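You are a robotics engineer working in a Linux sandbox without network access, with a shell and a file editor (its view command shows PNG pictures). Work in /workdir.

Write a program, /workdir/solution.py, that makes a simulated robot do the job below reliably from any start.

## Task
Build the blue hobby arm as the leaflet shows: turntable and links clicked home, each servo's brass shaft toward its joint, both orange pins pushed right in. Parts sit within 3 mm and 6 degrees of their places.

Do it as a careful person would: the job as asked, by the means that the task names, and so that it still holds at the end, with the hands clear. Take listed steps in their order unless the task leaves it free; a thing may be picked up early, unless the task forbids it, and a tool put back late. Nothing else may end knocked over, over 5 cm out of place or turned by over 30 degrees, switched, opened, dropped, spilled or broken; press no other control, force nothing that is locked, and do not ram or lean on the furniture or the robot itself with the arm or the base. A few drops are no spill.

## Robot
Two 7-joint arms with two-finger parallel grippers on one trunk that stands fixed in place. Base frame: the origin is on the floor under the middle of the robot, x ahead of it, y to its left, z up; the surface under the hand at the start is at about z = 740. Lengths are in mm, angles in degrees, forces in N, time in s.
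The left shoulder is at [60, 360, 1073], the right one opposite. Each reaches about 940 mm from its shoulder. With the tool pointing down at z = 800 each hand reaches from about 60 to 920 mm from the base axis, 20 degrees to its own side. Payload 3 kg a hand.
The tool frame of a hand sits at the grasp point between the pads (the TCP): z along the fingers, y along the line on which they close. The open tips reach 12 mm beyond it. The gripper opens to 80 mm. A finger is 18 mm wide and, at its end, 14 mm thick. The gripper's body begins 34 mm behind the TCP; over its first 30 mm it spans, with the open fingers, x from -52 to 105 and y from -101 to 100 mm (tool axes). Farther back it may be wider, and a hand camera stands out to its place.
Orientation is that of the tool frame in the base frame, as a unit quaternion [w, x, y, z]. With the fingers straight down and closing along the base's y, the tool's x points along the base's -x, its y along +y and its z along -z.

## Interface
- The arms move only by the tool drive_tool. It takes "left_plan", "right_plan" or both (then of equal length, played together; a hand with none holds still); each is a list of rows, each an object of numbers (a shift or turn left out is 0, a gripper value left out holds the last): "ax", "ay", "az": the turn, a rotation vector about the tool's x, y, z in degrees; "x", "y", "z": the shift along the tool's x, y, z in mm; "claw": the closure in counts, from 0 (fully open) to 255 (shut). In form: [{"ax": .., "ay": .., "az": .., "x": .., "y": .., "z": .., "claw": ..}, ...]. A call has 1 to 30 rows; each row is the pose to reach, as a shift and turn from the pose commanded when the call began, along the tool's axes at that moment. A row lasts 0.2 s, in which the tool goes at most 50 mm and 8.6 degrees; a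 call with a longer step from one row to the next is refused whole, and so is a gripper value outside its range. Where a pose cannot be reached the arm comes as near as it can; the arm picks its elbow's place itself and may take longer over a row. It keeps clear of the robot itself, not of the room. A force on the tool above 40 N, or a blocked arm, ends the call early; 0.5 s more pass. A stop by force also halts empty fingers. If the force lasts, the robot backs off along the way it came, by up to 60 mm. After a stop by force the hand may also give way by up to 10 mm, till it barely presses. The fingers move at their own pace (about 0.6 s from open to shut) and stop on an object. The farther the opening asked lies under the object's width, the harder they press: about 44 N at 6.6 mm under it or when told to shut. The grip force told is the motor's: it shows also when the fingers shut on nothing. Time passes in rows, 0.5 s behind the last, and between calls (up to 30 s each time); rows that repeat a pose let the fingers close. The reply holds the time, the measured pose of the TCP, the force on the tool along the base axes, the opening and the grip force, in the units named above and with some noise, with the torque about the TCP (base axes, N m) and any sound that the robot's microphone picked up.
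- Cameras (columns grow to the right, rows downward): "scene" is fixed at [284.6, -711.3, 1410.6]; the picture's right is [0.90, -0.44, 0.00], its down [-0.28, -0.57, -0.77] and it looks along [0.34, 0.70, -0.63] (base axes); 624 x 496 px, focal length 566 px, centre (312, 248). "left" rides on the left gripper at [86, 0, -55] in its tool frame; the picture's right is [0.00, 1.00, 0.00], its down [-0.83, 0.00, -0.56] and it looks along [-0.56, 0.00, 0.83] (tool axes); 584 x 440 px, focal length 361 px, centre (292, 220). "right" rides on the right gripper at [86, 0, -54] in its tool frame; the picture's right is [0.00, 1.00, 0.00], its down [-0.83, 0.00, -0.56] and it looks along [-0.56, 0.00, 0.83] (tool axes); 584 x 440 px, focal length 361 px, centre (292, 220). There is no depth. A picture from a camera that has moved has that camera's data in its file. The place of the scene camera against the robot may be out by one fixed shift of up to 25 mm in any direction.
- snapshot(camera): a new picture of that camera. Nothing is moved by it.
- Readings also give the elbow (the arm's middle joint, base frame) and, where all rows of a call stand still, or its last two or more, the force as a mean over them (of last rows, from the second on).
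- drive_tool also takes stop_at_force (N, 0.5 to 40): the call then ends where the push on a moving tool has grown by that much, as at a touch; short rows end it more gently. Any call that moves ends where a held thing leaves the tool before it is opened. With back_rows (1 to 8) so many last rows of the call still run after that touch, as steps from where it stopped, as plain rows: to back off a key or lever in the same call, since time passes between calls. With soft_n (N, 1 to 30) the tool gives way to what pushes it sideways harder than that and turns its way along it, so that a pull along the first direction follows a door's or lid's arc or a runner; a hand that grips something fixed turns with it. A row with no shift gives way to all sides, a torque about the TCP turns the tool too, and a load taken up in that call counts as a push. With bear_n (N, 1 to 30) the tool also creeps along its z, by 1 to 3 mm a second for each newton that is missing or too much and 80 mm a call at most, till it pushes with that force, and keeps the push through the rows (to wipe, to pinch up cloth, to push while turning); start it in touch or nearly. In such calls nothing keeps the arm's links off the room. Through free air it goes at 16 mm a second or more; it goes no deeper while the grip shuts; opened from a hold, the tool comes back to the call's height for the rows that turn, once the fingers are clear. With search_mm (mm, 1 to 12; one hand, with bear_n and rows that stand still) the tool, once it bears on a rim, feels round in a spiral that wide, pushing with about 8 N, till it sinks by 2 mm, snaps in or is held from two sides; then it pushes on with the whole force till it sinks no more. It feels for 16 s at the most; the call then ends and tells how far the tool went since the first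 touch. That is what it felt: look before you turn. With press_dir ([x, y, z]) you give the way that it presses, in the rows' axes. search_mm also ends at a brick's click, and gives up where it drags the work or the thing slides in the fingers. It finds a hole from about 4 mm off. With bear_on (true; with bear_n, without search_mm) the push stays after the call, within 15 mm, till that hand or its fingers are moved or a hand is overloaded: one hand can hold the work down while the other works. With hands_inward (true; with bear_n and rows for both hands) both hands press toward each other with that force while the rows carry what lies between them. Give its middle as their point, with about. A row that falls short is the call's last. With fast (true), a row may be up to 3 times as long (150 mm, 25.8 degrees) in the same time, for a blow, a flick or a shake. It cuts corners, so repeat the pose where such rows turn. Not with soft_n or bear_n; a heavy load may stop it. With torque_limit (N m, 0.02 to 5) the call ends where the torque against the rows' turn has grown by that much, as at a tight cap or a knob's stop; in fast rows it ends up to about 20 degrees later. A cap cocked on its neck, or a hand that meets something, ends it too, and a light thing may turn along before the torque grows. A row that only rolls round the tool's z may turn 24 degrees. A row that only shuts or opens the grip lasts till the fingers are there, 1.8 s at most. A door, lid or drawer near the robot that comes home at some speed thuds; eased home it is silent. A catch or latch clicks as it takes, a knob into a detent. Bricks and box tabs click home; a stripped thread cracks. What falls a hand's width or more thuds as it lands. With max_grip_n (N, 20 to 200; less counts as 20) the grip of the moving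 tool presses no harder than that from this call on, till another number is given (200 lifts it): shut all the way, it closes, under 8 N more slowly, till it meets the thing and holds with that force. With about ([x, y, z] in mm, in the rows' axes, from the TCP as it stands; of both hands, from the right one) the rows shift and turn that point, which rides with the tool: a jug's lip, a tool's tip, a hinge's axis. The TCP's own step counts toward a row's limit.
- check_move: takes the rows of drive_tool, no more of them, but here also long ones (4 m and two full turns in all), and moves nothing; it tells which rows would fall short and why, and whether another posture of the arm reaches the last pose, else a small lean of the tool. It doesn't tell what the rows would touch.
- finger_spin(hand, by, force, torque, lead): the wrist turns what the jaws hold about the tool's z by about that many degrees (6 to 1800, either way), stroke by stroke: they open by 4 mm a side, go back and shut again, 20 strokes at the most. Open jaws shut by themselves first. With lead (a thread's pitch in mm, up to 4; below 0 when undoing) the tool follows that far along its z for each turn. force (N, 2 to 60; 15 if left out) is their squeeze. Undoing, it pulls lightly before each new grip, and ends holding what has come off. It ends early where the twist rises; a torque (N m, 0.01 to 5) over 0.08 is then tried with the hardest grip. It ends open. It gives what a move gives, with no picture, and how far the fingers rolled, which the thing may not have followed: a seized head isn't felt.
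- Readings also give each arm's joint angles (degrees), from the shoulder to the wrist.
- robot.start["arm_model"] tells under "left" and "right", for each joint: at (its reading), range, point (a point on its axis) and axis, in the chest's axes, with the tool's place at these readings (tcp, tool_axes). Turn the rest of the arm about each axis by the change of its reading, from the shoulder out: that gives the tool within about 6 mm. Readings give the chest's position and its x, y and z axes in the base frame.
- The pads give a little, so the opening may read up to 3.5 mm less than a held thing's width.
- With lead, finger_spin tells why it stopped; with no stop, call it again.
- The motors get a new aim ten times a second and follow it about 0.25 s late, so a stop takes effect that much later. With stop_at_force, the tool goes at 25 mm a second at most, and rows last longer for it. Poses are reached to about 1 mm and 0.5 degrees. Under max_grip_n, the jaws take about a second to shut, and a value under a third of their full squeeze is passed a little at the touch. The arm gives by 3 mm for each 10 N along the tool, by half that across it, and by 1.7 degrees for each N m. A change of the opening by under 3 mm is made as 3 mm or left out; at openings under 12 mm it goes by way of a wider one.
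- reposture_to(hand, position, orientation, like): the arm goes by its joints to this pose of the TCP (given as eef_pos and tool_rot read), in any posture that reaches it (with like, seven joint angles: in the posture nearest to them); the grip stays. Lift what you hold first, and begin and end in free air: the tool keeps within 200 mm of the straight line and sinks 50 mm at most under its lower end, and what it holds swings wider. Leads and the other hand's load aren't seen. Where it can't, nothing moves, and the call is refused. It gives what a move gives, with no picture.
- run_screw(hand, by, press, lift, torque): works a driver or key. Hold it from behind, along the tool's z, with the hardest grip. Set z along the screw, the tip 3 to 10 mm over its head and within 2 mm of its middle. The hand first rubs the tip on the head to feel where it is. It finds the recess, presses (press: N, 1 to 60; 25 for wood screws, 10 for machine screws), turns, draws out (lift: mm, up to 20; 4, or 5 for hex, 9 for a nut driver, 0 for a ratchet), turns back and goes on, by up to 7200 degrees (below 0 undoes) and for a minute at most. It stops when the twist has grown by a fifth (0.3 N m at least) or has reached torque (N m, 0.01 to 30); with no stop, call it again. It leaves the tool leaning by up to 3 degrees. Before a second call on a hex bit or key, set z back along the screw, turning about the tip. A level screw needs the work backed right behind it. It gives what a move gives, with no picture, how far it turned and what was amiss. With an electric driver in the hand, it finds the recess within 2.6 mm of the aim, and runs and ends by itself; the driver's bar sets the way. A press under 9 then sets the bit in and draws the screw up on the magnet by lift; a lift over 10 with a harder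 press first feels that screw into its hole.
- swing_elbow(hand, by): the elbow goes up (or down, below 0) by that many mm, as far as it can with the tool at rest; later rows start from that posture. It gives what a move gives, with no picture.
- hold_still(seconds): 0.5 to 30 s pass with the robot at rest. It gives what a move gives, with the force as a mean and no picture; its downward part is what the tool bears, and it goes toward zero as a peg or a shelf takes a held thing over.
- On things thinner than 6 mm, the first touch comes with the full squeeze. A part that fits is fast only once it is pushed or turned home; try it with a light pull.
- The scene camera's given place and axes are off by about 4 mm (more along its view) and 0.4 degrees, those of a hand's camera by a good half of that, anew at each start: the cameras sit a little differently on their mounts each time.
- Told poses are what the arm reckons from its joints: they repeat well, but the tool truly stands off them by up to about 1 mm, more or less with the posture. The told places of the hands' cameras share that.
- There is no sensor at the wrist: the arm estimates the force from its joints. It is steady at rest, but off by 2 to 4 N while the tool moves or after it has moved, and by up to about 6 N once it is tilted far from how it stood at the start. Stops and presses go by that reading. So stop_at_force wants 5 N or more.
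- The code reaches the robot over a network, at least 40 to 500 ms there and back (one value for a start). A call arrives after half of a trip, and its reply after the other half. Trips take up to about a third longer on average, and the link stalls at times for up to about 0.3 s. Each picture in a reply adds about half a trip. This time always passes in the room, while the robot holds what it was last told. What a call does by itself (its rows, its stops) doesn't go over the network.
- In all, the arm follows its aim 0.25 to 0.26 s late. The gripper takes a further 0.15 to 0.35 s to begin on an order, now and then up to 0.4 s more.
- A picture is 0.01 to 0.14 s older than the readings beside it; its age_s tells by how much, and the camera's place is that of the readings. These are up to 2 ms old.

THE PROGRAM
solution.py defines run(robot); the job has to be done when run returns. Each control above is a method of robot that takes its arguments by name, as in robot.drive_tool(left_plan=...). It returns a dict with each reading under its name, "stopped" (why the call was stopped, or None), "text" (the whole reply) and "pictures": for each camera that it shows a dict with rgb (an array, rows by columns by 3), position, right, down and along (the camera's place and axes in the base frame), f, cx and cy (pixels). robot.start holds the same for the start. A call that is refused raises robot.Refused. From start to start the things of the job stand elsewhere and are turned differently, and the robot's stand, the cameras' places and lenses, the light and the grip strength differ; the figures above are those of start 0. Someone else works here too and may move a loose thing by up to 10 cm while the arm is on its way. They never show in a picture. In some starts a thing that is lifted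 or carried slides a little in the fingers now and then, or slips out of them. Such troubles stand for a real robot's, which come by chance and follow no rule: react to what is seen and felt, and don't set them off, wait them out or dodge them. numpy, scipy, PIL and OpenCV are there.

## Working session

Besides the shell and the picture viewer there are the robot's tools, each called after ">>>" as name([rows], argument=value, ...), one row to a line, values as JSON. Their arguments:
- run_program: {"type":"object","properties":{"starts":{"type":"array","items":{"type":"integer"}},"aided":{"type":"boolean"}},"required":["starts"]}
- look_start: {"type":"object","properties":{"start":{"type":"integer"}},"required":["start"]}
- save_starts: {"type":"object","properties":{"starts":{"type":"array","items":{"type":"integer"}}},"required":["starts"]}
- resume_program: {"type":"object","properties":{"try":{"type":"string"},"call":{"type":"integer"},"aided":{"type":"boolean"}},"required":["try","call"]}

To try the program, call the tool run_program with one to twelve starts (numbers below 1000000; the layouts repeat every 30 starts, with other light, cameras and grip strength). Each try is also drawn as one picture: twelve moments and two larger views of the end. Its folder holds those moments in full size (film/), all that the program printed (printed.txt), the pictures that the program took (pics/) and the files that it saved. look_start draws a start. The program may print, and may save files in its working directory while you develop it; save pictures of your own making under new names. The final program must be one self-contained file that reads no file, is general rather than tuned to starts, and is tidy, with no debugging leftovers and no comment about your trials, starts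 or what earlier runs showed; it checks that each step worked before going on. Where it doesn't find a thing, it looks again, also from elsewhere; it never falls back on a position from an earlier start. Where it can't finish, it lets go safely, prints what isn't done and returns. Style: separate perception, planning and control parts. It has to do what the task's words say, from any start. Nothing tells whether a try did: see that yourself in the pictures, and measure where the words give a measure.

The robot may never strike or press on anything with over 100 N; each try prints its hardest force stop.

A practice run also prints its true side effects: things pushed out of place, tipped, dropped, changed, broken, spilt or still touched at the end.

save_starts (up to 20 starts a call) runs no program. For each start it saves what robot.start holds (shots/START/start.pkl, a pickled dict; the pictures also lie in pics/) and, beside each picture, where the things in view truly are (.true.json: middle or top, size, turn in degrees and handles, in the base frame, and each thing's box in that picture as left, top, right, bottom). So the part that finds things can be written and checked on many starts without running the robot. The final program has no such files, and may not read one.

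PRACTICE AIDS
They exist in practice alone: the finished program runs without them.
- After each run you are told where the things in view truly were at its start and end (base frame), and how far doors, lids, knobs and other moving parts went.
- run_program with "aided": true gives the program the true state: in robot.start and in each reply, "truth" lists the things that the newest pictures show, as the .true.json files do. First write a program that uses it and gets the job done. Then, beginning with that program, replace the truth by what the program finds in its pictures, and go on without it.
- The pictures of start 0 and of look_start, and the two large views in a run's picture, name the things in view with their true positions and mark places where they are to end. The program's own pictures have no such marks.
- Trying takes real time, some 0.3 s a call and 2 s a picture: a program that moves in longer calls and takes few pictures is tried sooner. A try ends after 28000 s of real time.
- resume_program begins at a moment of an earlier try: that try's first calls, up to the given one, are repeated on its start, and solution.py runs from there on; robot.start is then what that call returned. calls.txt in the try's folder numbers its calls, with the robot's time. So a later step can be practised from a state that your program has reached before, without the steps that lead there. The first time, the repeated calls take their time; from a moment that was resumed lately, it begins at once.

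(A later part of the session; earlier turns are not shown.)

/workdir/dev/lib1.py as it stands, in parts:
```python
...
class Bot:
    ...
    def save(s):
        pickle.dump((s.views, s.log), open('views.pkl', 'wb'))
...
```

>>> run_program(starts=[31,32,34,35,36,37,38,40,41,43,44,46])

```text
start 31: the program ran to its end; ended at 1750 s after 638 calls; force stops 0; side effects: none; picture: runs/041_start31/film.png
truly, at the start (base frame, mm): base motor middle [589.0, 139.0, 755.0], turned -72.0 degrees; ring bearing middle [572.0, 19.0, 745.0], turned -91.0 degrees; large servo middle [655.0, 98.0, 760.0], turned -98.0 degrees; small servo middle [603.0, 83.0, 752.0], turned 142.0 degrees; gripper palm middle [511.0, -91.0, 756.0], turned 98.0 degrees; gripper finger middle [666.0, -104.0, 749.0], turned 16.0 degrees; gripper finger middle [404.0, -48.0, 749.0], turned 37.0 degrees; joint pin middle [584.0, -61.0, 748.0], turned -95.0 degrees; joint pin middle [655.0, -176.0, 748.0], turned -100.0 degrees; turntable middle [792.0, 206.0, 766.0], turned -138.0 degrees; upper arm link middle [729.0, 10.0, 756.0], turned -147.0 degrees; forearm link middle [752.0, -129.0, 754.0], turned -77.0 degrees; screw pack middle [605.0, 445.0, 748.0], turned -98.0 degrees; finger stand middle [615.0, -255.0, 747.0], turned -90.0 degrees; white spares box right front ear middle [569.0, 553.0, 741.0], turned to -0.0 degrees (shut 90.0, open 0.0); link stand middle [777.0, -148.0, 753.0], turned -90.0 degrees
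truly, at the end (base frame, mm): base motor middle [589.0, 139.0, 755.0], turned -72.0 degrees; ring bearing middle [572.0, 19.0, 745.0], turned -91.0 degrees; large servo middle [655.0, 98.0, 760.0], turned -98.0 degrees; small servo middle [603.0, 83.0, 752.0], turned 142.0 degrees; gripper palm middle [511.0, -91.0, 756.0], turned 98.0 degrees; gripper finger middle [666.0, -104.0, 749.0], turned 16.0 degrees; gripper finger middle [404.0, -48.0, 749.0], turned 37.0 degrees; joint pin middle [584.0, -61.0, 748.0], turned -95.0 degrees; joint pin middle [655.0, -176.0, 748.0], turned -100.0 degrees; turntable middle [792.0, 206.0, 766.0], turned -138.0 degrees; upper arm link middle [729.0, 10.0, 756.0], turned -147.0 degrees; forearm link middle [752.0, -129.0, 754.0], turned -77.0 degrees; hobby arm leaflet middle [929.0, -88.0, 873.0], turned -89.0 degrees; link stand middle [777.0, -148.0, 753.0], turned -90.0 degrees; white spares box inner wall middle [511.0, 660.0, 741.0], turned to -0.0 degrees (shut 90.0, open 0.0); white spares box wall top middle [540.0, 660.0, 741.0], turned to -0.0 degrees (shut 90.0, open 0.0)
truly, parts that move: white spares box right front ear turns from 90 (shut) to 0 (open) degrees: -0 at the start, -0 to -0 on the way, -0 at the end; white spares box inner wall turns from 90 (shut) to 0 (open) degrees: -0 at the start, -0 to -0 on the way, -0 at the end; white spares box wall top turns from 90 (shut) to 0 (open) degrees: -0 at the start, -0 to -0 on the way, -0 at the end; white spares box right side turns from 90 (shut) to 0 (open) degrees: -0 at the start, -0 to -0 on the way, -0 at the end; white spares box right back ear turns from 90 (shut) to 0 (open) degrees: 0 at the start, 0 to 0 on the way, 0 at the end; white spares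 box right lid wing turns from 90 (shut) to 0 (open) degrees: 0 at the start, 0 to 0 on the way, 0 at the end
638 calls 2282s; 68:the base motor is nowhere to be seen.; 98:the base motor is nowhere to be seen.; 128:the base motor is nowhere to be seen.; 158:the base motor is nowhere to be seen.; 188:the base motor is nowhere to be seen.; 218:the base motor is nowhere to be seen.; 248:the base motor is nowhere to be seen.; 278:the base motor is nowhere to be seen.; 308:the base motor is nowhere to be seen.; 338:the base motor is nowhere to be seen.; 368:the base motor is nowhere to be seen.; 398:the base motor is nowhere to be seen.; 428:the base motor is nowhere to be seen.; 458:the base motor is nowhere to be seen.; 488:the base motor is nowhere to be seen.; 518:the base motor is nowhere to be seen.; 548:the base motor is nowhere to be seen.; 578:the base motor is nowhere to be seen.; 608:the base motor is nowhere to be seen.; 638:the base motor is nowhere to be seen.

start 32: the program ran to its end; ended at 2141 s after 1018 calls; force stops 1, the hardest at 40 N; side effects: none; picture: runs/041_start32/film.png
truly, at the start (base frame, mm): base motor middle [674.0, 278.0, 755.0], turned 89.0 degrees; ring bearing middle [608.0, 220.0, 745.0], turned -90.0 degrees; large servo middle [767.0, 144.0, 760.0], turned 14.0 degrees; small servo middle [524.0, 27.0, 752.0], turned -10.0 degrees; gripper palm middle [548.0, -277.0, 756.0], turned 4.0 degrees; gripper finger middle [566.0, 74.0, 749.0], turned 142.0 degrees; gripper finger middle [549.0, -99.0, 749.0], turned -156.0 degrees; joint pin middle [644.0, -24.0, 748.0], turned -75.0 degrees; joint pin middle [582.0, 11.0, 748.0], turned -60.0 degrees; turntable middle [851.0, 221.0, 766.0], turned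 82.0 degrees; upper arm link middle [854.0, 96.0, 759.0], turned 13.0 degrees; forearm link middle [851.0, -120.0, 750.0], turned -88.0 degrees; screw pack middle [655.0, 495.0, 748.0], turned -98.0 degrees; finger stand middle [665.0, -205.0, 747.0], turned -90.0 degrees; target cup middle [645.0, -360.0, 762.0], turned 90.0 degrees; white spares box right front ear middle [619.0, 603.0, 741.0], turned to -0.0 degrees (shut 90.0, open 0.0)
truly, at the end (base frame, mm): large servo middle [738.0, 65.0, 796.0], turned -90.0 degrees; small servo middle [732.0, 37.0, 887.0], turned -89.0 degrees; gripper palm middle [705.0, -56.0, 908.0], turned -88.0 degrees; gripper finger middle [684.0, -83.0, 914.0], turned -89.0 degrees; gripper finger middle [728.0, -81.0, 914.0], turned -88.0 degrees; joint pin middle [695.0, 65.0, 806.0], turned -93.0 degrees; joint pin middle [695.0, 37.0, 894.0], turned -90.0 degrees; turntable middle [720.0, 65.0, 796.0], turned -90.0 degrees; upper arm link middle [719.0, 48.0, 843.0], turned -90.0 degrees; forearm link middle [705.0, -11.0, 884.0], turned -89.0 degrees; screw pack middle [655.0, 495.0, 748.0], turned -98.0 degrees; finger stand middle [665.0, -205.0, 747.0], turned -90.0 degrees; target cup middle [645.0, -360.0, 762.0], turned 90.0 degrees; grease tin middle [775.0, 500.0, 748.0], turned -80.0 degrees; target cup middle [645.0, -440.0, 762.0], turned 90.0 degrees; target cup middle [755.0, -360.0, 762.0], turned 90.0 degrees
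truly, parts that move: white spares box right front ear turns from 90 (shut) to 0 (open) degrees: -0 at the start, -0 to -0 on the way, -0 at the end; white spares box right side turns from 90 (shut) to 0 (open) degrees: -0 at the start, -0 to -0 on the way, -0 at the end; white spares box right back ear turns from 90 (shut) to 0 (open) degrees: 0 at the start, 0 to 0 on the way, 0 at the end
1018 calls 2162s; handover; lay forearm; handover; 1014:The arm is built.

start 34: the program ran to its end; ended at 2030 s after 1036 calls; force stops 0; side effects: none; picture: runs/041_start34/film.png
truly, at the start (base frame, mm): base motor middle [457.0, 134.0, 755.0], turned -14.0 degrees; ring bearing middle [546.0, 31.0, 745.0], turned -95.0 degrees; large servo middle [825.0, 51.0, 760.0], turned -12.0 degrees; small servo middle [595.0, -116.0, 752.0], turned 142.0 degrees; gripper palm middle [839.0, -407.0, 756.0], turned -51.0 degrees; gripper finger middle [653.0, -213.0, 749.0], turned 51.0 degrees; gripper finger middle [642.0, -155.0, 749.0], turned -165.0 degrees; joint pin middle [561.0, -63.0, 748.0], turned -122.0 degrees; joint pin middle [531.0, -186.0, 748.0], turned -64.0 degrees; turntable middle [673.0, 97.0, 766.0], turned 168.0 degrees; upper arm link middle [781.0, -90.0, 768.0], turned 173.0 degrees; forearm link middle [735.0, -221.0, 752.0], turned 20.0 degrees; finger stand middle [615.0, -305.0, 747.0], turned -90.0 degrees; screw pack middle [605.0, 395.0, 748.0], turned -98.0 degrees; target cup middle [595.0, -460.0, 762.0], turned 90.0 degrees; link stand middle [785.0, -185.0, 753.0], turned -90.0 degrees
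truly, at the end (base frame, mm): large servo middle [688.0, -35.0, 796.0], turned -91.0 degrees; small servo middle [681.0, -63.0, 887.0], turned -91.0 degrees; gripper palm middle [654.0, -156.0, 908.0], turned -90.0 degrees; gripper finger middle [631.0, -181.0, 914.0], turned -90.0 degrees; gripper finger middle [675.0, -181.0, 914.0], turned -89.0 degrees; joint pin middle [645.0, -35.0, 806.0], turned -93.0 degrees; joint pin middle [645.0, -63.0, 894.0], turned -90.0 degrees; turntable middle [670.0, -35.0, 796.0], turned -90.0 degrees; upper arm link middle [669.0, -52.0, 843.0], turned -90.0 degrees; forearm link middle [654.0, -110.0, 884.0], turned -90.0 degrees; finger stand middle [615.0, -305.0, 747.0], turned -90.0 degrees; screw pack middle [605.0, 395.0, 748.0], turned -98.0 degrees; target cup middle [595.0, -460.0, 762.0], turned 90.0 degrees; link stand middle [785.0, -185.0, 753.0], turned -90.0 degrees; target cup middle [705.0, -460.0, 762.0], turned 90.0 degrees; white spares box right front ear middle [569.0, 503.0, 741.0], turned to -0.0 degrees (shut 90.0, open 0.0)
truly, parts that move: white spares box inner wall turns from 90 (shut) to 0 (open) degrees: -0 at the start, -0 to -0 on the way, -0 at the end; white spares box wall top turns from 90 (shut) to 0 (open) degrees: -0 at the start, -0 to -0 on the way, -0 at the end; white spares box right front ear turns from 90 (shut) to 0 (open) degrees: -0 at the start, -0 to -0 on the way, -0 at the end; white spares box right side turns from 90 (shut) to 0 (open) degrees: -0 at the start, -0 to -0 on the way, -0 at the end; white spares box front wall turns from 90 (shut) to 0 (open) degrees: -0 at the start, -0 to -0 on the way, -0 at the end
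1036 calls 2195s; lay upper arm; lay small servo; lay gripper finger; lay gripper finger; lay large servo; handover; 1032:The arm is built.

start 35: the program ran to its end; ended at 1999 s after 983 calls; force stops 0; side effects: none; picture: runs/041_start35/film.png
truly, at the start (base frame, mm): base motor middle [523.0, 123.0, 755.0], turned 157.0 degrees; ring bearing middle [319.0, 92.0, 745.0], turned 97.0 degrees; large servo middle [733.0, 96.0, 760.0], turned 118.0 degrees; small servo middle [634.0, -138.0, 752.0], turned 44.0 degrees; gripper palm middle [406.0, 40.0, 756.0], turned 169.0 degrees; gripper finger middle [615.0, -84.0, 749.0], turned 164.0 degrees; gripper finger middle [492.0, -320.0, 749.0], turned -63.0 degrees; joint pin middle [506.0, -50.0, 748.0], turned -120.0 degrees; joint pin middle [511.0, -120.0, 748.0], turned -57.0 degrees; turntable middle [693.0, 207.0, 766.0], turned 73.0 degrees; upper arm link middle [751.0, -18.0, 759.0], turned -54.0 degrees; forearm link middle [744.0, -259.0, 753.0], turned -178.0 degrees; finger stand middle [565.0, -255.0, 747.0], turned -90.0 degrees; target cup middle [545.0, -410.0, 762.0], turned 90.0 degrees; target cup middle [655.0, -410.0, 762.0], turned 90.0 degrees; link stand middle [739.0, -173.0, 753.0], turned -89.0 degrees
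truly, at the end (base frame, mm): ring bearing middle [619.0, 15.0, 765.0], turned 45.0 degrees; large servo middle [638.0, 15.0, 796.0], turned -91.0 degrees; small servo middle [632.0, -13.0, 887.0], turned -91.0 degrees; gripper palm middle [604.0, -106.0, 908.0], turned -90.0 degrees; gripper finger middle [582.0, -132.0, 914.0], turned -90.0 degrees; gripper finger middle [627.0, -132.0, 914.0], turned -88.0 degrees; joint pin middle [595.0, 15.0, 806.0], turned -92.0 degrees; joint pin middle [595.0, -13.0, 894.0], turned -90.0 degrees; turntable middle [620.0, 15.0, 796.0], turned -90.0 degrees; upper arm link middle [619.0, -2.0, 843.0], turned -90.0 degrees; forearm link middle [604.0, -60.0, 884.0], turned -90.0 degrees; finger stand middle [565.0, -255.0, 747.0], turned -90.0 degrees; target cup middle [545.0, -410.0, 762.0], turned 90.0 degrees; target cup middle [655.0, -410.0, 762.0], turned 90.0 degrees; link stand middle [739.0, -173.0, 753.0], turned -89.0 degrees; target cup middle [545.0, -490.0, 762.0], turned 90.0 degrees
truly, parts that move: white spares box right side turns from 90 (shut) to 0 (open) degrees: -0 at the start, -0 to -0 on the way, -0 at the end; white spares box inner wall turns from 90 (shut) to 0 (open) degrees: -0 at the start, -0 to -0 on the way, -0 at the end; white spares box right front ear turns from 90 (shut) to 0 (open) degrees: -0 at the start, -0 to -0 on the way, -0 at the end; white spares box wall top turns from 90 (shut) to 0 (open) degrees: -0 at the start, -0 to -0 on the way, -0 at the end; white spares box right back ear turns from 90 (shut) to 0 (open) degrees: 0 at the start, 0 to 0 on the way, 0 at the end
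983 calls 2092s; lay small servo; lay gripper finger; handover; handover; 980:The arm is built.

start 36: the program ran to its end; ended at 2283 s after 1027 calls; force stops 0; side effects: none; picture: runs/041_start36/film.png
truly, at the start (base frame, mm): base motor middle [623.0, -169.0, 755.0], turned -110.0 degrees; ring bearing middle [481.0, -32.0, 745.0], turned 39.0 degrees; large servo middle [760.0, 252.0, 760.0], turned -145.0 degrees; small servo middle [583.0, 50.0, 752.0], turned -126.0 degrees; gripper palm middle [717.0, 170.0, 756.0], turned 1.0 degrees; gripper finger middle [681.0, -53.0, 749.0], turned -146.0 degrees; gripper finger middle [611.0, -277.0, 752.0], turned -165.0 degrees; joint pin middle [512.0, 50.0, 748.0], turned -105.0 degrees; joint pin middle [705.0, -125.0, 748.0], turned -110.0 degrees; turntable middle [557.0, 241.0, 766.0], turned -180.0 degrees; upper arm link middle [845.0, 65.0, 759.0], turned -98.0 degrees; forearm link middle [785.0, -102.0, 764.0], turned -90.0 degrees; finger stand middle [668.0, -251.0, 747.0], turned -82.0 degrees; target cup middle [595.0, -360.0, 762.0], turned 90.0 degrees; target cup middle [705.0, -360.0, 762.0], turned 90.0 degrees; target cup middle [595.0, -440.0, 762.0], turned 90.0 degrees
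truly, at the end (base frame, mm): large servo middle [688.0, 66.0, 796.0], turned -89.0 degrees; small servo middle [682.0, 37.0, 887.0], turned -89.0 degrees; gripper palm middle [656.0, -56.0, 908.0], turned -89.0 degrees; gripper finger middle [635.0, -82.0, 914.0], turned -88.0 degrees; gripper finger middle [679.0, -81.0, 914.0], turned -89.0 degrees; joint pin middle [645.0, 65.0, 806.0], turned -90.0 degrees; joint pin middle [645.0, 36.0, 894.0], turned -88.0 degrees; turntable middle [670.0, 65.0, 796.0], turned -90.0 degrees; upper arm link middle [669.0, 48.0, 843.0], turned -89.0 degrees; forearm link middle [655.0, -10.0, 884.0], turned -89.0 degrees; finger stand middle [668.0, -251.0, 747.0], turned -82.0 degrees; target cup middle [595.0, -360.0, 762.0], turned 90.0 degrees; target cup middle [705.0, -360.0, 762.0], turned 90.0 degrees; target cup middle [595.0, -440.0, 762.0], turned 90.0 degrees; link stand middle [785.0, -85.0, 753.0], turned -90.0 degrees; target cup middle [705.0, -440.0, 762.0], turned 90.0 degrees
truly, parts that move: white spares box right front ear turns from 90 (shut) to 0 (open) degrees: -0 at the start, -0 to -0 on the way, -0 at the end; white spares box right side turns from 90 (shut) to 0 (open) degrees: -0 at the start, -0 to -0 on the way, -0 at the end; white spares box right back ear turns from 90 (shut) to 0 (open) degrees: 0 at the start, 0 to 0 on the way, 0 at the end; white spares box inner wall turns from 90 (shut) to 0 (open) degrees: -0 at the start, -0 to -0 on the way, -0 at the end
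1027 calls 2187s; lay joint pin; lay small servo; lay gripper palm; lay gripper finger; 222:the turntable is not where it was.; lay upper arm; 1023:The arm is built.

start 37: the program did not end by itself; ended at 123 s after 64 calls; force stops 0; side effects: none; picture: runs/041_start37/film.png
truly, at the start (base frame, mm): base motor middle [564.0, 94.0, 755.0], turned -171.0 degrees; ring bearing middle [458.0, 114.0, 745.0], turned 63.0 degrees; large servo middle [813.0, 170.0, 760.0], turned -130.0 degrees; small servo middle [518.0, -44.0, 752.0], turned -45.0 degrees; gripper palm middle [725.0, -189.0, 756.0], turned 91.0 degrees; gripper finger middle [605.0, 199.0, 749.0], turned 69.0 degrees; gripper finger middle [437.0, -46.0, 749.0], turned -94.0 degrees; joint pin middle [501.0, 18.0, 748.0], turned -98.0 degrees; joint pin middle [697.0, -6.0, 748.0], turned -101.0 degrees; turntable middle [712.0, 234.0, 766.0], turned -115.0 degrees; upper arm link middle [783.0, 81.0, 762.0], turned 163.0 degrees; forearm link middle [810.0, -41.0, 752.0], turned 6.0 degrees; finger stand middle [615.0, -155.0, 747.0], turned -90.0 degrees; target cup middle [595.0, -310.0, 762.0], turned 90.0 degrees; screw pack middle [605.0, 545.0, 748.0], turned -98.0 degrees; target cup middle [705.0, -310.0, 762.0], turned 90.0 degrees
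truly, at the end (base frame, mm): base motor middle [564.0, 94.0, 755.0], turned -171.0 degrees; ring bearing middle [458.0, 114.0, 745.0], turned 63.0 degrees; large servo middle [813.0, 170.0, 760.0], turned -130.0 degrees; small servo middle [518.0, -44.0, 752.0], turned -45.0 degrees; gripper palm middle [725.0, -189.0, 756.0], turned 91.0 degrees; gripper finger middle [605.0, 199.0, 749.0], turned 69.0 degrees; gripper finger middle [437.0, -46.0, 749.0], turned -94.0 degrees; joint pin middle [501.0, 18.0, 748.0], turned -98.0 degrees; joint pin middle [697.0, -6.0, 748.0], turned -101.0 degrees; turntable middle [712.0, 234.0, 766.0], turned -115.0 degrees; upper arm link middle [783.0, 81.0, 762.0], turned 163.0 degrees; forearm link middle [810.0, -41.0, 752.0], turned 6.0 degrees; link stand middle [785.0, -35.0, 753.0], turned -90.0 degrees; hobby arm leaflet middle [967.0, 55.0, 873.0], turned -90.0 degrees; finger stand middle [615.0, -155.0, 747.0], turned -90.0 degrees; screw pack middle [605.0, 545.0, 748.0], turned -98.0 degrees
truly, parts that move: white spares box right front ear turns from 90 (shut) to 0 (open) degrees: -0 at the start, -0 to -0 on the way, -0 at the end; white spares box right side turns from 90 (shut) to 0 (open) degrees: -0 at the start, -0 to -0 on the way, -0 at the end

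start 38: the program ran to its end; ended at 2283 s after 997 calls; force stops 0; side effects: none; picture: runs/041_start38/film.png
truly, at the start (base frame, mm): base motor middle [566.0, 95.0, 755.0], turned 97.0 degrees; ring bearing middle [473.0, 18.0, 745.0], turned 67.0 degrees; large servo middle [705.0, 136.0, 760.0], turned -5.0 degrees; small servo middle [492.0, -90.0, 752.0], turned 178.0 degrees; gripper palm middle [660.0, -140.0, 756.0], turned 61.0 degrees; gripper finger middle [536.0, -215.0, 749.0], turned -156.0 degrees; gripper finger middle [570.0, -76.0, 749.0], turned -34.0 degrees; joint pin middle [535.0, -122.0, 748.0], turned -91.0 degrees; joint pin middle [580.0, -162.0, 748.0], turned -92.0 degrees; turntable middle [604.0, 190.0, 766.0], turned -107.0 degrees; upper arm link middle [731.0, -17.0, 762.0], turned 140.0 degrees; forearm link middle [743.0, -127.0, 753.0], turned -32.0 degrees; finger stand middle [565.0, -255.0, 747.0], turned -90.0 degrees; link stand middle [735.0, -135.0, 753.0], turned -90.0 degrees; target cup middle [545.0, -410.0, 762.0], turned 90.0 degrees; screw pack middle [555.0, 445.0, 748.0], turned -98.0 degrees
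truly, at the end (base frame, mm): large servo middle [638.0, 16.0, 796.0], turned -90.0 degrees; small servo middle [633.0, -13.0, 887.0], turned -89.0 degrees; gripper palm middle [606.0, -106.0, 908.0], turned -89.0 degrees; gripper finger middle [628.0, -131.0, 914.0], turned -89.0 degrees; gripper finger middle [584.0, -132.0, 914.0], turned -88.0 degrees; joint pin middle [595.0, 15.0, 806.0], turned -91.0 degrees; joint pin middle [595.0, -14.0, 894.0], turned -88.0 degrees; turntable middle [620.0, 15.0, 796.0], turned -90.0 degrees; upper arm link middle [619.0, -2.0, 843.0], turned -89.0 degrees; forearm link middle [605.0, -60.0, 884.0], turned -89.0 degrees; finger stand middle [565.0, -255.0, 747.0], turned -90.0 degrees; link stand middle [735.0, -135.0, 753.0], turned -90.0 degrees; target cup middle [545.0, -410.0, 762.0], turned 90.0 degrees; screw pack middle [555.0, 445.0, 748.0], turned -98.0 degrees; target cup middle [655.0, -410.0, 762.0], turned 90.0 degrees; grease tin middle [675.0, 450.0, 748.0], turned -80.0 degrees
truly, parts that move: white spares box right side turns from 90 (shut) to 0 (open) degrees: -0 at the start, -0 to -0 on the way, -0 at the end; white spares box inner wall turns from 90 (shut) to 0 (open) degrees: -0 at the start, -0 to -0 on the way, -0 at the end; white spares box right front ear turns from 90 (shut) to 0 (open) degrees: -0 at the start, -0 to -0 on the way, -0 at the end; white spares box wall top turns from 90 (shut) to 0 (open) degrees: -0 at the start, -0 to -0 on the way, -0 at the end; white spares box right back ear turns from 90 (shut) to 0 (open) degrees: 0 at the start, 0 to 0 on the way, 0 at the end; white spares box front wall turns from 90 (shut) to 0 (open) degrees: -0 at the start, -0 to -0 on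 the way, -0 at the end
997 calls 2204s; lay upper arm; lay gripper finger; handover; lay small servo; 993:The arm is built.

start 40: the program ran to its end; ended at 1942 s after 1007 calls; force stops 0; side effects: none; picture: runs/041_start40/film.png
truly, at the start (base frame, mm): base motor middle [467.0, 161.0, 755.0], turned 11.0 degrees; ring bearing middle [498.0, 41.0, 745.0], turned -179.0 degrees; large servo middle [673.0, 48.0, 760.0], turned 135.0 degrees; small servo middle [671.0, -109.0, 752.0], turned 101.0 degrees; gripper palm middle [675.0, -379.0, 756.0], turned 30.0 degrees; gripper finger middle [640.0, -164.0, 749.0], turned -153.0 degrees; gripper finger middle [516.0, -37.0, 749.0], turned 173.0 degrees; joint pin middle [430.0, -88.0, 748.0], turned -90.0 degrees; joint pin middle [520.0, -118.0, 748.0], turned -114.0 degrees; turntable middle [696.0, 155.0, 766.0], turned -129.0 degrees; upper arm link middle [756.0, -102.0, 812.0], turned -90.0 degrees; forearm link middle [773.0, -211.0, 752.0], turned 94.0 degrees; screw pack middle [555.0, 395.0, 748.0], turned -98.0 degrees; grease tin middle [675.0, 400.0, 748.0], turned -80.0 degrees; finger stand middle [565.0, -305.0, 747.0], turned -90.0 degrees; white spares box right side middle [606.0, 503.0, 741.0], turned to -0.0 degrees (shut 90.0, open 0.0)
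truly, at the end (base frame, mm): large servo middle [638.0, -35.0, 796.0], turned -91.0 degrees; small servo middle [632.0, -63.0, 887.0], turned -89.0 degrees; gripper palm middle [603.0, -156.0, 908.0], turned -90.0 degrees; gripper finger middle [581.0, -182.0, 914.0], turned -90.0 degrees; gripper finger middle [625.0, -182.0, 914.0], turned -90.0 degrees; joint pin middle [595.0, -63.0, 894.0], turned -88.0 degrees; joint pin middle [595.0, -35.0, 806.0], turned -93.0 degrees; turntable middle [620.0, -35.0, 796.0], turned -90.0 degrees; upper arm link middle [619.0, -52.0, 843.0], turned -90.0 degrees; forearm link middle [604.0, -110.0, 884.0], turned -90.0 degrees; screw pack middle [555.0, 395.0, 748.0], turned -98.0 degrees; finger stand middle [565.0, -305.0, 747.0], turned -90.0 degrees; target cup middle [545.0, -460.0, 762.0], turned 90.0 degrees; link stand middle [741.0, -216.0, 753.0], turned -90.0 degrees; target cup middle [655.0, -460.0, 762.0], turned 90.0 degrees; target cup middle [545.0, -540.0, 762.0], turned 90.0 degrees
truly, parts that move: white spares box right side turns from 90 (shut) to 0 (open) degrees: -0 at the start, -0 to -0 on the way, -0 at the end; white spares box right front ear turns from 90 (shut) to 0 (open) degrees: -0 at the start, -0 to -0 on the way, -0 at the end; white spares box right back ear turns from 90 (shut) to 0 (open) degrees: 0 at the start, 0 to 0 on the way, 0 at the end; white spares box right lid wing turns from 90 (shut) to 0 (open) degrees: 0 at the start, 0 to 0 on the way, 0 at the end; white spares box inner wall turns from 90 (shut) to 0 (open) degrees: -0 at the start, -0 to -0 on the way, -0 at the end; white spares box back wall turns from 90 (shut) to 0 (open) degrees: -0 at the start, -0 to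 -0 on the way, -0 at the end; white spares box wall top turns from 90 (shut) to 0 (open) degrees: -0 at the start, -0 to -0 on the way, -0 at the end
1007 calls 2290s; lay small servo; lay gripper finger; 196:the turntable is not where it was.; handover; 1004:The arm is built.

start 41: the program ran to its end; ended at 2251 s after 1030 calls; force stops 0; side effects: none; picture: runs/041_start41/film.png
truly, at the start (base frame, mm): base motor middle [508.0, 149.0, 755.0], turned -156.0 degrees; ring bearing middle [492.0, 18.0, 745.0], turned 98.0 degrees; large servo middle [732.0, 105.0, 760.0], turned 114.0 degrees; small servo middle [469.0, -60.0, 752.0], turned -89.0 degrees; gripper palm middle [651.0, -343.0, 756.0], turned -67.0 degrees; gripper finger middle [830.0, -290.0, 749.0], turned 80.0 degrees; gripper finger middle [600.0, -159.0, 749.0], turned -90.0 degrees; joint pin middle [534.0, -124.0, 748.0], turned -109.0 degrees; joint pin middle [412.0, -106.0, 748.0], turned -126.0 degrees; turntable middle [625.0, 163.0, 766.0], turned 95.0 degrees; upper arm link middle [733.0, 15.0, 759.0], turned 8.0 degrees; forearm link middle [690.0, -154.0, 751.0], turned 78.0 degrees; finger stand middle [565.0, -255.0, 747.0], turned -90.0 degrees; link stand middle [735.0, -135.0, 753.0], turned -90.0 degrees; screw pack middle [555.0, 445.0, 748.0], turned -98.0 degrees; grease tin middle [675.0, 450.0, 748.0], turned -80.0 degrees
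truly, at the end (base frame, mm): large servo middle [638.0, 15.0, 796.0], turned -90.0 degrees; small servo middle [632.0, -13.0, 887.0], turned -90.0 degrees; gripper palm middle [604.0, -106.0, 908.0], turned -89.0 degrees; gripper finger middle [626.0, -131.0, 914.0], turned -89.0 degrees; gripper finger middle [582.0, -132.0, 914.0], turned -89.0 degrees; joint pin middle [595.0, 15.0, 806.0], turned -91.0 degrees; joint pin middle [595.0, -13.0, 894.0], turned -90.0 degrees; turntable middle [620.0, 15.0, 796.0], turned -90.0 degrees; upper arm link middle [619.0, -2.0, 843.0], turned -90.0 degrees; forearm link middle [604.0, -60.0, 884.0], turned -90.0 degrees; finger stand middle [565.0, -255.0, 747.0], turned -90.0 degrees; link stand middle [735.0, -135.0, 753.0], turned -90.0 degrees; screw pack middle [555.0, 445.0, 748.0], turned -98.0 degrees; grease tin middle [675.0, 450.0, 748.0], turned -80.0 degrees; target cup middle [655.0, -410.0, 762.0], turned 90.0 degrees; target cup middle [545.0, -410.0, 762.0], turned 90.0 degrees
truly, parts that move: white spares box inner wall turns from 90 (shut) to 0 (open) degrees: -0 at the start, -0 to -0 on the way, -0 at the end; white spares box wall top turns from 90 (shut) to 0 (open) degrees: -0 at the start, -0 to -0 on the way, -0 at the end; white spares box right front ear turns from 90 (shut) to 0 (open) degrees: -0 at the start, -0 to -0 on the way, -0 at the end; white spares box front wall turns from 90 (shut) to 0 (open) degrees: -0 at the start, -0 to -0 on the way, -0 at the end; white spares box right side turns from 90 (shut) to 0 (open) degrees: -0 at the start, -0 to -0 on the way, -0 at the end; white spares box right back ear turns from 90 (shut) to 0 (open) degrees: 0 at the start, 0 to 0 on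 the way, 0 at the end
1027 calls 2190s; lay upper arm; lay gripper finger; handover; 1024:The arm is built.

start 43: the program ran to its end; ended at 1878 s after 999 calls; force stops 0; side effects: none; picture: runs/041_start43/film.png
truly, at the start (base frame, mm): base motor middle [627.0, -130.0, 755.0], turned -142.0 degrees; ring bearing middle [519.0, 138.0, 745.0], turned 94.0 degrees; large servo middle [664.0, 9.0, 760.0], turned -160.0 degrees; small servo middle [546.0, -104.0, 752.0], turned -96.0 degrees; gripper palm middle [636.0, -389.0, 756.0], turned 179.0 degrees; gripper finger middle [586.0, -372.0, 749.0], turned 102.0 degrees; gripper finger middle [452.0, -105.0, 749.0], turned 168.0 degrees; joint pin middle [508.0, -50.0, 748.0], turned -88.0 degrees; joint pin middle [496.0, -201.0, 748.0], turned -91.0 degrees; turntable middle [640.0, 127.0, 766.0], turned -83.0 degrees; upper arm link middle [757.0, -8.0, 762.0], turned 74.0 degrees; forearm link middle [717.0, -212.0, 752.0], turned -110.0 degrees; finger stand middle [565.0, -305.0, 747.0], turned -90.0 degrees; grease tin middle [675.0, 400.0, 748.0], turned -80.0 degrees; screw pack middle [555.0, 395.0, 748.0], turned -98.0 degrees; target cup middle [655.0, -460.0, 762.0], turned 90.0 degrees
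truly, at the end (base frame, mm): large servo middle [638.0, -35.0, 796.0], turned -90.0 degrees; small servo middle [632.0, -63.0, 887.0], turned -90.0 degrees; gripper palm middle [604.0, -157.0, 908.0], turned -90.0 degrees; gripper finger middle [582.0, -182.0, 914.0], turned -89.0 degrees; gripper finger middle [626.0, -182.0, 914.0], turned -90.0 degrees; joint pin middle [595.0, -35.0, 806.0], turned -92.0 degrees; joint pin middle [595.0, -63.0, 894.0], turned -89.0 degrees; turntable middle [620.0, -35.0, 796.0], turned -90.0 degrees; upper arm link middle [619.0, -52.0, 843.0], turned -90.0 degrees; forearm link middle [604.0, -110.0, 884.0], turned -90.0 degrees; finger stand middle [565.0, -305.0, 747.0], turned -90.0 degrees; grease tin middle [675.0, 400.0, 748.0], turned -80.0 degrees; screw pack middle [555.0, 395.0, 748.0], turned -98.0 degrees; target cup middle [655.0, -460.0, 762.0], turned 90.0 degrees; target cup middle [545.0, -460.0, 762.0], turned 90.0 degrees; link stand middle [748.0, -168.0, 753.0], turned -95.0 degrees
truly, parts that move: white spares box front wall turns from 90 (shut) to 0 (open) degrees: -0 at the start, -0 to -0 on the way, -0 at the end; white spares box right front ear turns from 90 (shut) to 0 (open) degrees: -0 at the start, -0 to -0 on the way, -0 at the end; white spares box right side turns from 90 (shut) to 0 (open) degrees: -0 at the start, -0 to -0 on the way, -0 at the end; white spares box inner wall turns from 90 (shut) to 0 (open) degrees: -0 at the start, -0 to -0 on the way, -0 at the end; white spares box right back ear turns from 90 (shut) to 0 (open) degrees: 0 at the start, 0 to 0 on the way, 0 at the end; white spares box wall top turns from 90 (shut) to 0 (open) degrees: -0 at the start, -0 to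 -0 on the way, -0 at the end
998 calls 2156s; lay large servo; handover; handover; 995:The arm is built.

start 44: the program ran to its end; ended at 2212 s after 1015 calls; force stops 0; side effects: none; picture: runs/041_start44/film.png
truly, at the start (base frame, mm): base motor middle [556.0, 110.0, 755.0], turned -159.0 degrees; ring bearing middle [440.0, -82.0, 745.0], turned 174.0 degrees; large servo middle [787.0, 124.0, 760.0], turned -137.0 degrees; small servo middle [523.0, -38.0, 752.0], turned 178.0 degrees; gripper palm middle [664.0, -317.0, 756.0], turned 32.0 degrees; gripper finger middle [621.0, -79.0, 749.0], turned 108.0 degrees; gripper finger middle [643.0, -186.0, 749.0], turned -85.0 degrees; joint pin middle [448.0, 6.0, 748.0], turned -90.0 degrees; joint pin middle [456.0, -162.0, 748.0], turned -105.0 degrees; turntable middle [686.0, 189.0, 766.0], turned -109.0 degrees; upper arm link middle [736.0, 46.0, 759.0], turned -174.0 degrees; forearm link middle [771.0, -77.0, 752.0], turned -59.0 degrees; finger stand middle [565.0, -255.0, 747.0], turned -90.0 degrees; screw pack middle [555.0, 445.0, 748.0], turned -98.0 degrees; grease tin middle [675.0, 450.0, 748.0], turned -80.0 degrees; link stand middle [735.0, -135.0, 753.0], turned -90.0 degrees
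truly, at the end (base frame, mm): large servo middle [638.0, 15.0, 796.0], turned -91.0 degrees; small servo middle [632.0, -13.0, 887.0], turned -90.0 degrees; gripper palm middle [604.0, -106.0, 908.0], turned -88.0 degrees; gripper finger middle [582.0, -132.0, 914.0], turned -91.0 degrees; gripper finger middle [627.0, -131.0, 914.0], turned -88.0 degrees; joint pin middle [595.0, 15.0, 806.0], turned -92.0 degrees; joint pin middle [595.0, -13.0, 894.0], turned -89.0 degrees; turntable middle [620.0, 15.0, 796.0], turned -90.0 degrees; upper arm link middle [619.0, -2.0, 843.0], turned -90.0 degrees; forearm link middle [604.0, -60.0, 884.0], turned -90.0 degrees; finger stand middle [565.0, -255.0, 747.0], turned -90.0 degrees; screw pack middle [555.0, 445.0, 748.0], turned -98.0 degrees; grease tin middle [675.0, 450.0, 748.0], turned -80.0 degrees; link stand middle [735.0, -135.0, 753.0], turned -90.0 degrees; target cup middle [545.0, -410.0, 762.0], turned 90.0 degrees; white spares box right side middle [606.0, 553.0, 741.0], turned to -0.0 degrees (shut 90.0, open 0.0)
truly, parts that move: white spares box inner wall turns from 90 (shut) to 0 (open) degrees: -0 at the start, -0 to -0 on the way, -0 at the end; white spares box right front ear turns from 90 (shut) to 0 (open) degrees: -0 at the start, -0 to -0 on the way, -0 at the end; white spares box front wall turns from 90 (shut) to 0 (open) degrees: -0 at the start, -0 to -0 on the way, -0 at the end; white spares box right side turns from 90 (shut) to 0 (open) degrees: -0 at the start, -0 to -0 on the way, -0 at the end; white spares box right back ear turns from 90 (shut) to 0 (open) degrees: 0 at the start, 0 to 0 on the way, 0 at the end; white spares box wall top turns from 90 (shut) to 0 (open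) degrees: -0 at the start, -0 to -0 on the way, -0 at the end
1015 calls 2178s; lay upper arm; lay small servo; lay gripper finger; lay gripper finger; 178:the ring bearing is not where it was.; handover; 1012:The arm is built.

start 46: the program ran to its end; ended at 1912 s after 983 calls; force stops 0; side effects: none; picture: runs/041_start46/film.png
truly, at the start (base frame, mm): base motor middle [524.0, -7.0, 755.0], turned -48.0 degrees; ring bearing middle [577.0, 74.0, 745.0], turned -115.0 degrees; large servo middle [707.0, 11.0, 760.0], turned 152.0 degrees; small servo middle [562.0, -139.0, 752.0], turned -72.0 degrees; gripper palm middle [652.0, -378.0, 756.0], turned 155.0 degrees; gripper finger middle [443.0, -394.0, 752.0], turned -22.0 degrees; gripper finger middle [471.0, -135.0, 749.0], turned 107.0 degrees; joint pin middle [598.0, -262.0, 748.0], turned -56.0 degrees; joint pin middle [663.0, -287.0, 748.0], turned -97.0 degrees; turntable middle [729.0, 123.0, 766.0], turned 122.0 degrees; upper arm link middle [750.0, -121.0, 812.0], turned -90.0 degrees; forearm link middle [774.0, -246.0, 750.0], turned -81.0 degrees; grease tin middle [675.0, 350.0, 748.0], turned -80.0 degrees; screw pack middle [555.0, 345.0, 748.0], turned -98.0 degrees; finger stand middle [453.0, -363.0, 747.0], turned -79.0 degrees; white spares box right side middle [606.0, 453.0, 741.0], turned to -0.0 degrees (shut 90.0, open 0.0)
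truly, at the end (base frame, mm): large servo middle [638.0, -85.0, 796.0], turned -90.0 degrees; small servo middle [631.0, -114.0, 887.0], turned -90.0 degrees; gripper palm middle [604.0, -206.0, 908.0], turned -91.0 degrees; gripper finger middle [582.0, -231.0, 914.0], turned -90.0 degrees; gripper finger middle [626.0, -232.0, 914.0], turned -90.0 degrees; joint pin middle [595.0, -85.0, 806.0], turned -93.0 degrees; joint pin middle [595.0, -113.0, 894.0], turned -89.0 degrees; turntable middle [620.0, -85.0, 796.0], turned -90.0 degrees; upper arm link middle [619.0, -102.0, 843.0], turned -90.0 degrees; forearm link middle [604.0, -161.0, 884.0], turned -90.0 degrees; finger stand middle [453.0, -363.0, 747.0], turned -79.0 degrees; target cup middle [545.0, -510.0, 762.0], turned 90.0 degrees; link stand middle [735.0, -235.0, 753.0], turned -90.0 degrees; target cup middle [655.0, -510.0, 762.0], turned 90.0 degrees; target cup middle [545.0, -590.0, 762.0], turned 90.0 degrees; target cup middle [655.0, -590.0, 762.0], turned 90.0 degrees
truly, parts that move: white spares box right side turns from 90 (shut) to 0 (open) degrees: -0 at the start, -0 to -0 on the way, -0 at the end; white spares box front wall turns from 90 (shut) to 0 (open) degrees: -0 at the start, -0 to -0 on the way, -0 at the end; white spares box right front ear turns from 90 (shut) to 0 (open) degrees: -0 at the start, -0 to -0 on the way, -0 at the end; white spares box right back ear turns from 90 (shut) to 0 (open) degrees: 0 at the start, 0 to 0 on the way, 0 at the end; white spares box inner wall turns from 90 (shut) to 0 (open) degrees: -0 at the start, -0 to -0 on the way, -0 at the end; white spares box wall top turns from 90 (shut) to 0 (open) degrees: -0 at the start, -0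 to -0 on the way, -0 at the end; white spares box back wall turns from 90 (shut) to 0 (open) degrees: -0 at the start, -0 to -0 on the way, -0 at the end; white spares box right lid wing turns from 90 (shut) to 0 (open) degrees: 0 at the start, 0 to 0 on the way, 0 at the end
983 calls 2151s; lay small servo; 306:the right arm stopped: stopped (right hand): the held thing left the tool; the commanded pose is now the measured one.; 307:the upper arm slipped out.; handover; handover; 656:the joint pin has slid in the jaws.; 980:The arm is built.
```

```bash
cd /workdir; ls runs/041_start37 | head -30; cat runs/041_start37/printed.txt | tail -20; tail -5 runs/041_start37/log.txt | cut -c1-250; tail -3 runs/041_start37/calls.txt | cut -c1-200; echo; head -30 runs/041_start31/log.txt | grep -v "drive\|repos" | cut -c1-200; ls runs/041_start31/pics | head -50 | tr '\n' ' '
```

```text
calls.txt
film
film.png
log.txt
pics
printed.txt
solution.py
[64 379s] search small servo (array([-153., -160.,    0.]), array([0.01, 0.01, 1.  ]))
[64 401s] search ring bearing (array([-212.,   -1.,   -7.]), array([0., 0., 1.]))
[64 450s] search base motor (array([-106.,  -21.,    3.]), array([0.02, 0.01, 1.  ]))
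[64 470s] search joint pin (array([  27., -121.,   -4.]), array([-0., -1.,  0.]))
[64 485s] search joint pin (array([-169.,  -98.,   -4.]), array([ 0.01, -1.  , -0.01]))
62 116.5 s reposture_to
63 122.3 s reposture_to
64 122.5 s snapshot

[38 46s] search leaflet (array([395., 122., 121.]), array([-0., -0.,  1.]))
[38 48s] search leaflet None
[38 118s] search turntable None
[38 135s] search link stand (array([ -17., -359.,    1.]), array([-0., -0.,  1.]))
[38 155s] search finger stand (array([-178., -463.,   -4.]), array([0., 0., 1.]))
[38 222s] search upper arm (array([ -65., -200.,    4.]), array([ 0.8 , -0.6 , -0.01]))
[38 244s] search forearm (array([ -42., -339.,    1.]), array([ 0.06,  0.98, -0.18]))
[38 265s] search gripper palm (array([-281., -301.,    4.]), array([-0.25, -0.  ,  0.97]))
[38 277s] search gripper finger (array([-127., -313.,   -2.]), array([-0.21, -0.  ,  0.98]))
[38 354s] search gripper finger (array([  68., -425.,   12.]), array([-0.67,  0.36,  0.64]))
[38 387s] search large servo (array([-139., -113.,    8.]), array([-0., -0.,  1.]))
[38 400s] search small servo (array([-190., -126.,   -0.]), array([-0.08,  0.01,  1.  ]))
[38 412s] search ring bearing (array([-222., -190.,   -9.]), array([-0.01, -0.  ,  1.  ]))
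[38 509s] search base motor None
[38 519s] search joint pin (array([-208., -271.,   -4.]), array([-0.  , -1.  , -0.01]))
[38 527s] search joint pin (array([-138., -385.,   -4.]), array([ 0.  , -1.  , -0.01]))
[38 541s] CHECKPOINT
[38 541s] base [793.9  209.98 740.  ] good 0.20222082144276196 missing ['leaflet', 'turntable', 'base motor'] views 16
[38 583s] crowded []
[38 583s] CHECKPOINT
[46 638s] search base motor None
[68 711s] search base motor None
[68 711s] PRINT Trying again: the base motor is nowhere to be seen.
[68 711s] CHECKPOINT
[76 750s] search base motor None
[98 812s] search base motor None
[98 812s] PRINT Trying again: the base motor is nowhere to be seen.
[98 812s] CHECKPOINT
[106 848s] search base motor None
[128 904s] search base motor None
000_left.json 000_left.png 000_right.json 000_right.png 000_scene.json 000_scene.png 004_right.json 004_right.png 009_left.json 009_left.png 011_left.json 011_left.png 014_left.json 014_left.png 016_left.json 016_left.png 019_left.json 019_left.png 022_left.json 022_left.png 024_left.json 024_left.png 027_left.json 027_left.png 029_left.json 029_left.png 033_left.json 033_left.png 038_right.json 038_right.png 040_right.json 040_right.png 043_right.json 043_right.png 045_right.json 045_right.png 048_right.json 048_right.png 054_left.json 054_left.png 056_left.json 056_left.png 059_left.json 059_left.png 062_left.json 062_left.png 064_left.json 064_left.png 066_left.json 066_left.png 
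```

```bash
cd /workdir; dmesg 2>&1 | tail -5; cat /sys/fs/cgroup/memory.events /sys/fs/cgroup/memory.peak /sys/fs/cgroup/memory.max 2>&1 | head -12; free -m; ls dev; cat dev/common.py; cat runs/041_start31/pics/004_right.json; du -sh runs
```

```text
bash: line 235: dmesg: command not found
cat: /sys/fs/cgroup/memory.events: No such file or directory
cat: /sys/fs/cgroup/memory.peak: No such file or directory
cat: /sys/fs/cgroup/memory.max: No such file or directory
               total        used        free      shared  buff/cache   available
Mem:            3984         372        3209          13         638        3612
Swap:              0           0           0
collect.py
common.py
cp000.pkl
creepstat.py
ed.py
exp1.py
eyes.pkl
f_base.py
f_fore.py
f_palm.py
f_small.py
f_turn.py
f_upper.py
fitdims.py
holds.py
holds2.py
hooks.py
lg.sh
lg2.sh
lib0.py
lib1.py
mk.sh
o1.txt
o2.txt
off.py
ortho.py
p1.py
p2.py
p3.py
p4.py
p5.py
prof.out
q1.py
q2.py
q3.py
q4.py
q5.py
q6.py
rests.py
sheet.py
sim.py
ssheet.py
t1.py
t2.py
t3.py
t4.py
t5.py
t6.py
t7.py
t8.py
t9.py
t_small.py
t_way.py
things0.pkl
things12.pkl
things15.pkl
things19.pkl
things2.pkl
things20.pkl
things25.pkl
things29.pkl
things3.pkl
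things6.pkl
things9.pkl
top.py
w.sh
world0.pkl
world12.pkl
world15.pkl
world19.pkl
world2.pkl
world20.pkl
world25.pkl
world29.pkl
world3.pkl
world6.pkl
world9.pkl
import sys, glob, pickle, os, time
sys.path.insert(0, '/workdir/dev')
from sheet import sheet, label
import numpy as np
np.set_printoptions(precision=2, suppress=True, linewidth=200)
def load_src(g, upto='z'):
    for f in sorted(glob.glob('/workdir/src/*.py')):
        if os.path.basename(f)[0] <= upto:
            exec(compile(open(f).read(), f, 'exec'), g)
{"position": [340.2, -239.9, 1110.0], "right": [0.0029, 1.0, -0.0002], "down": [0.8292, -0.0023, 0.559], "along": [0.559, -0.0018, -0.8292], "f": 361.0, "cx": 292.0, "cy": 220.0, "age_s": 0.102}4.4G	runs
```

```bash
cd /workdir; python3 - <<'E'
from PIL import Image
ims=[Image.open(f'runs/041_start31/pics/{n}.png').rotate(180) for n in ('004_right','009_left')]
o=Image.new('RGB',(1168,440))
for i,m in enumerate(ims): o.paste(m,(584*i,0))
o.save('m.png')
E
```

```text
(no output)
```

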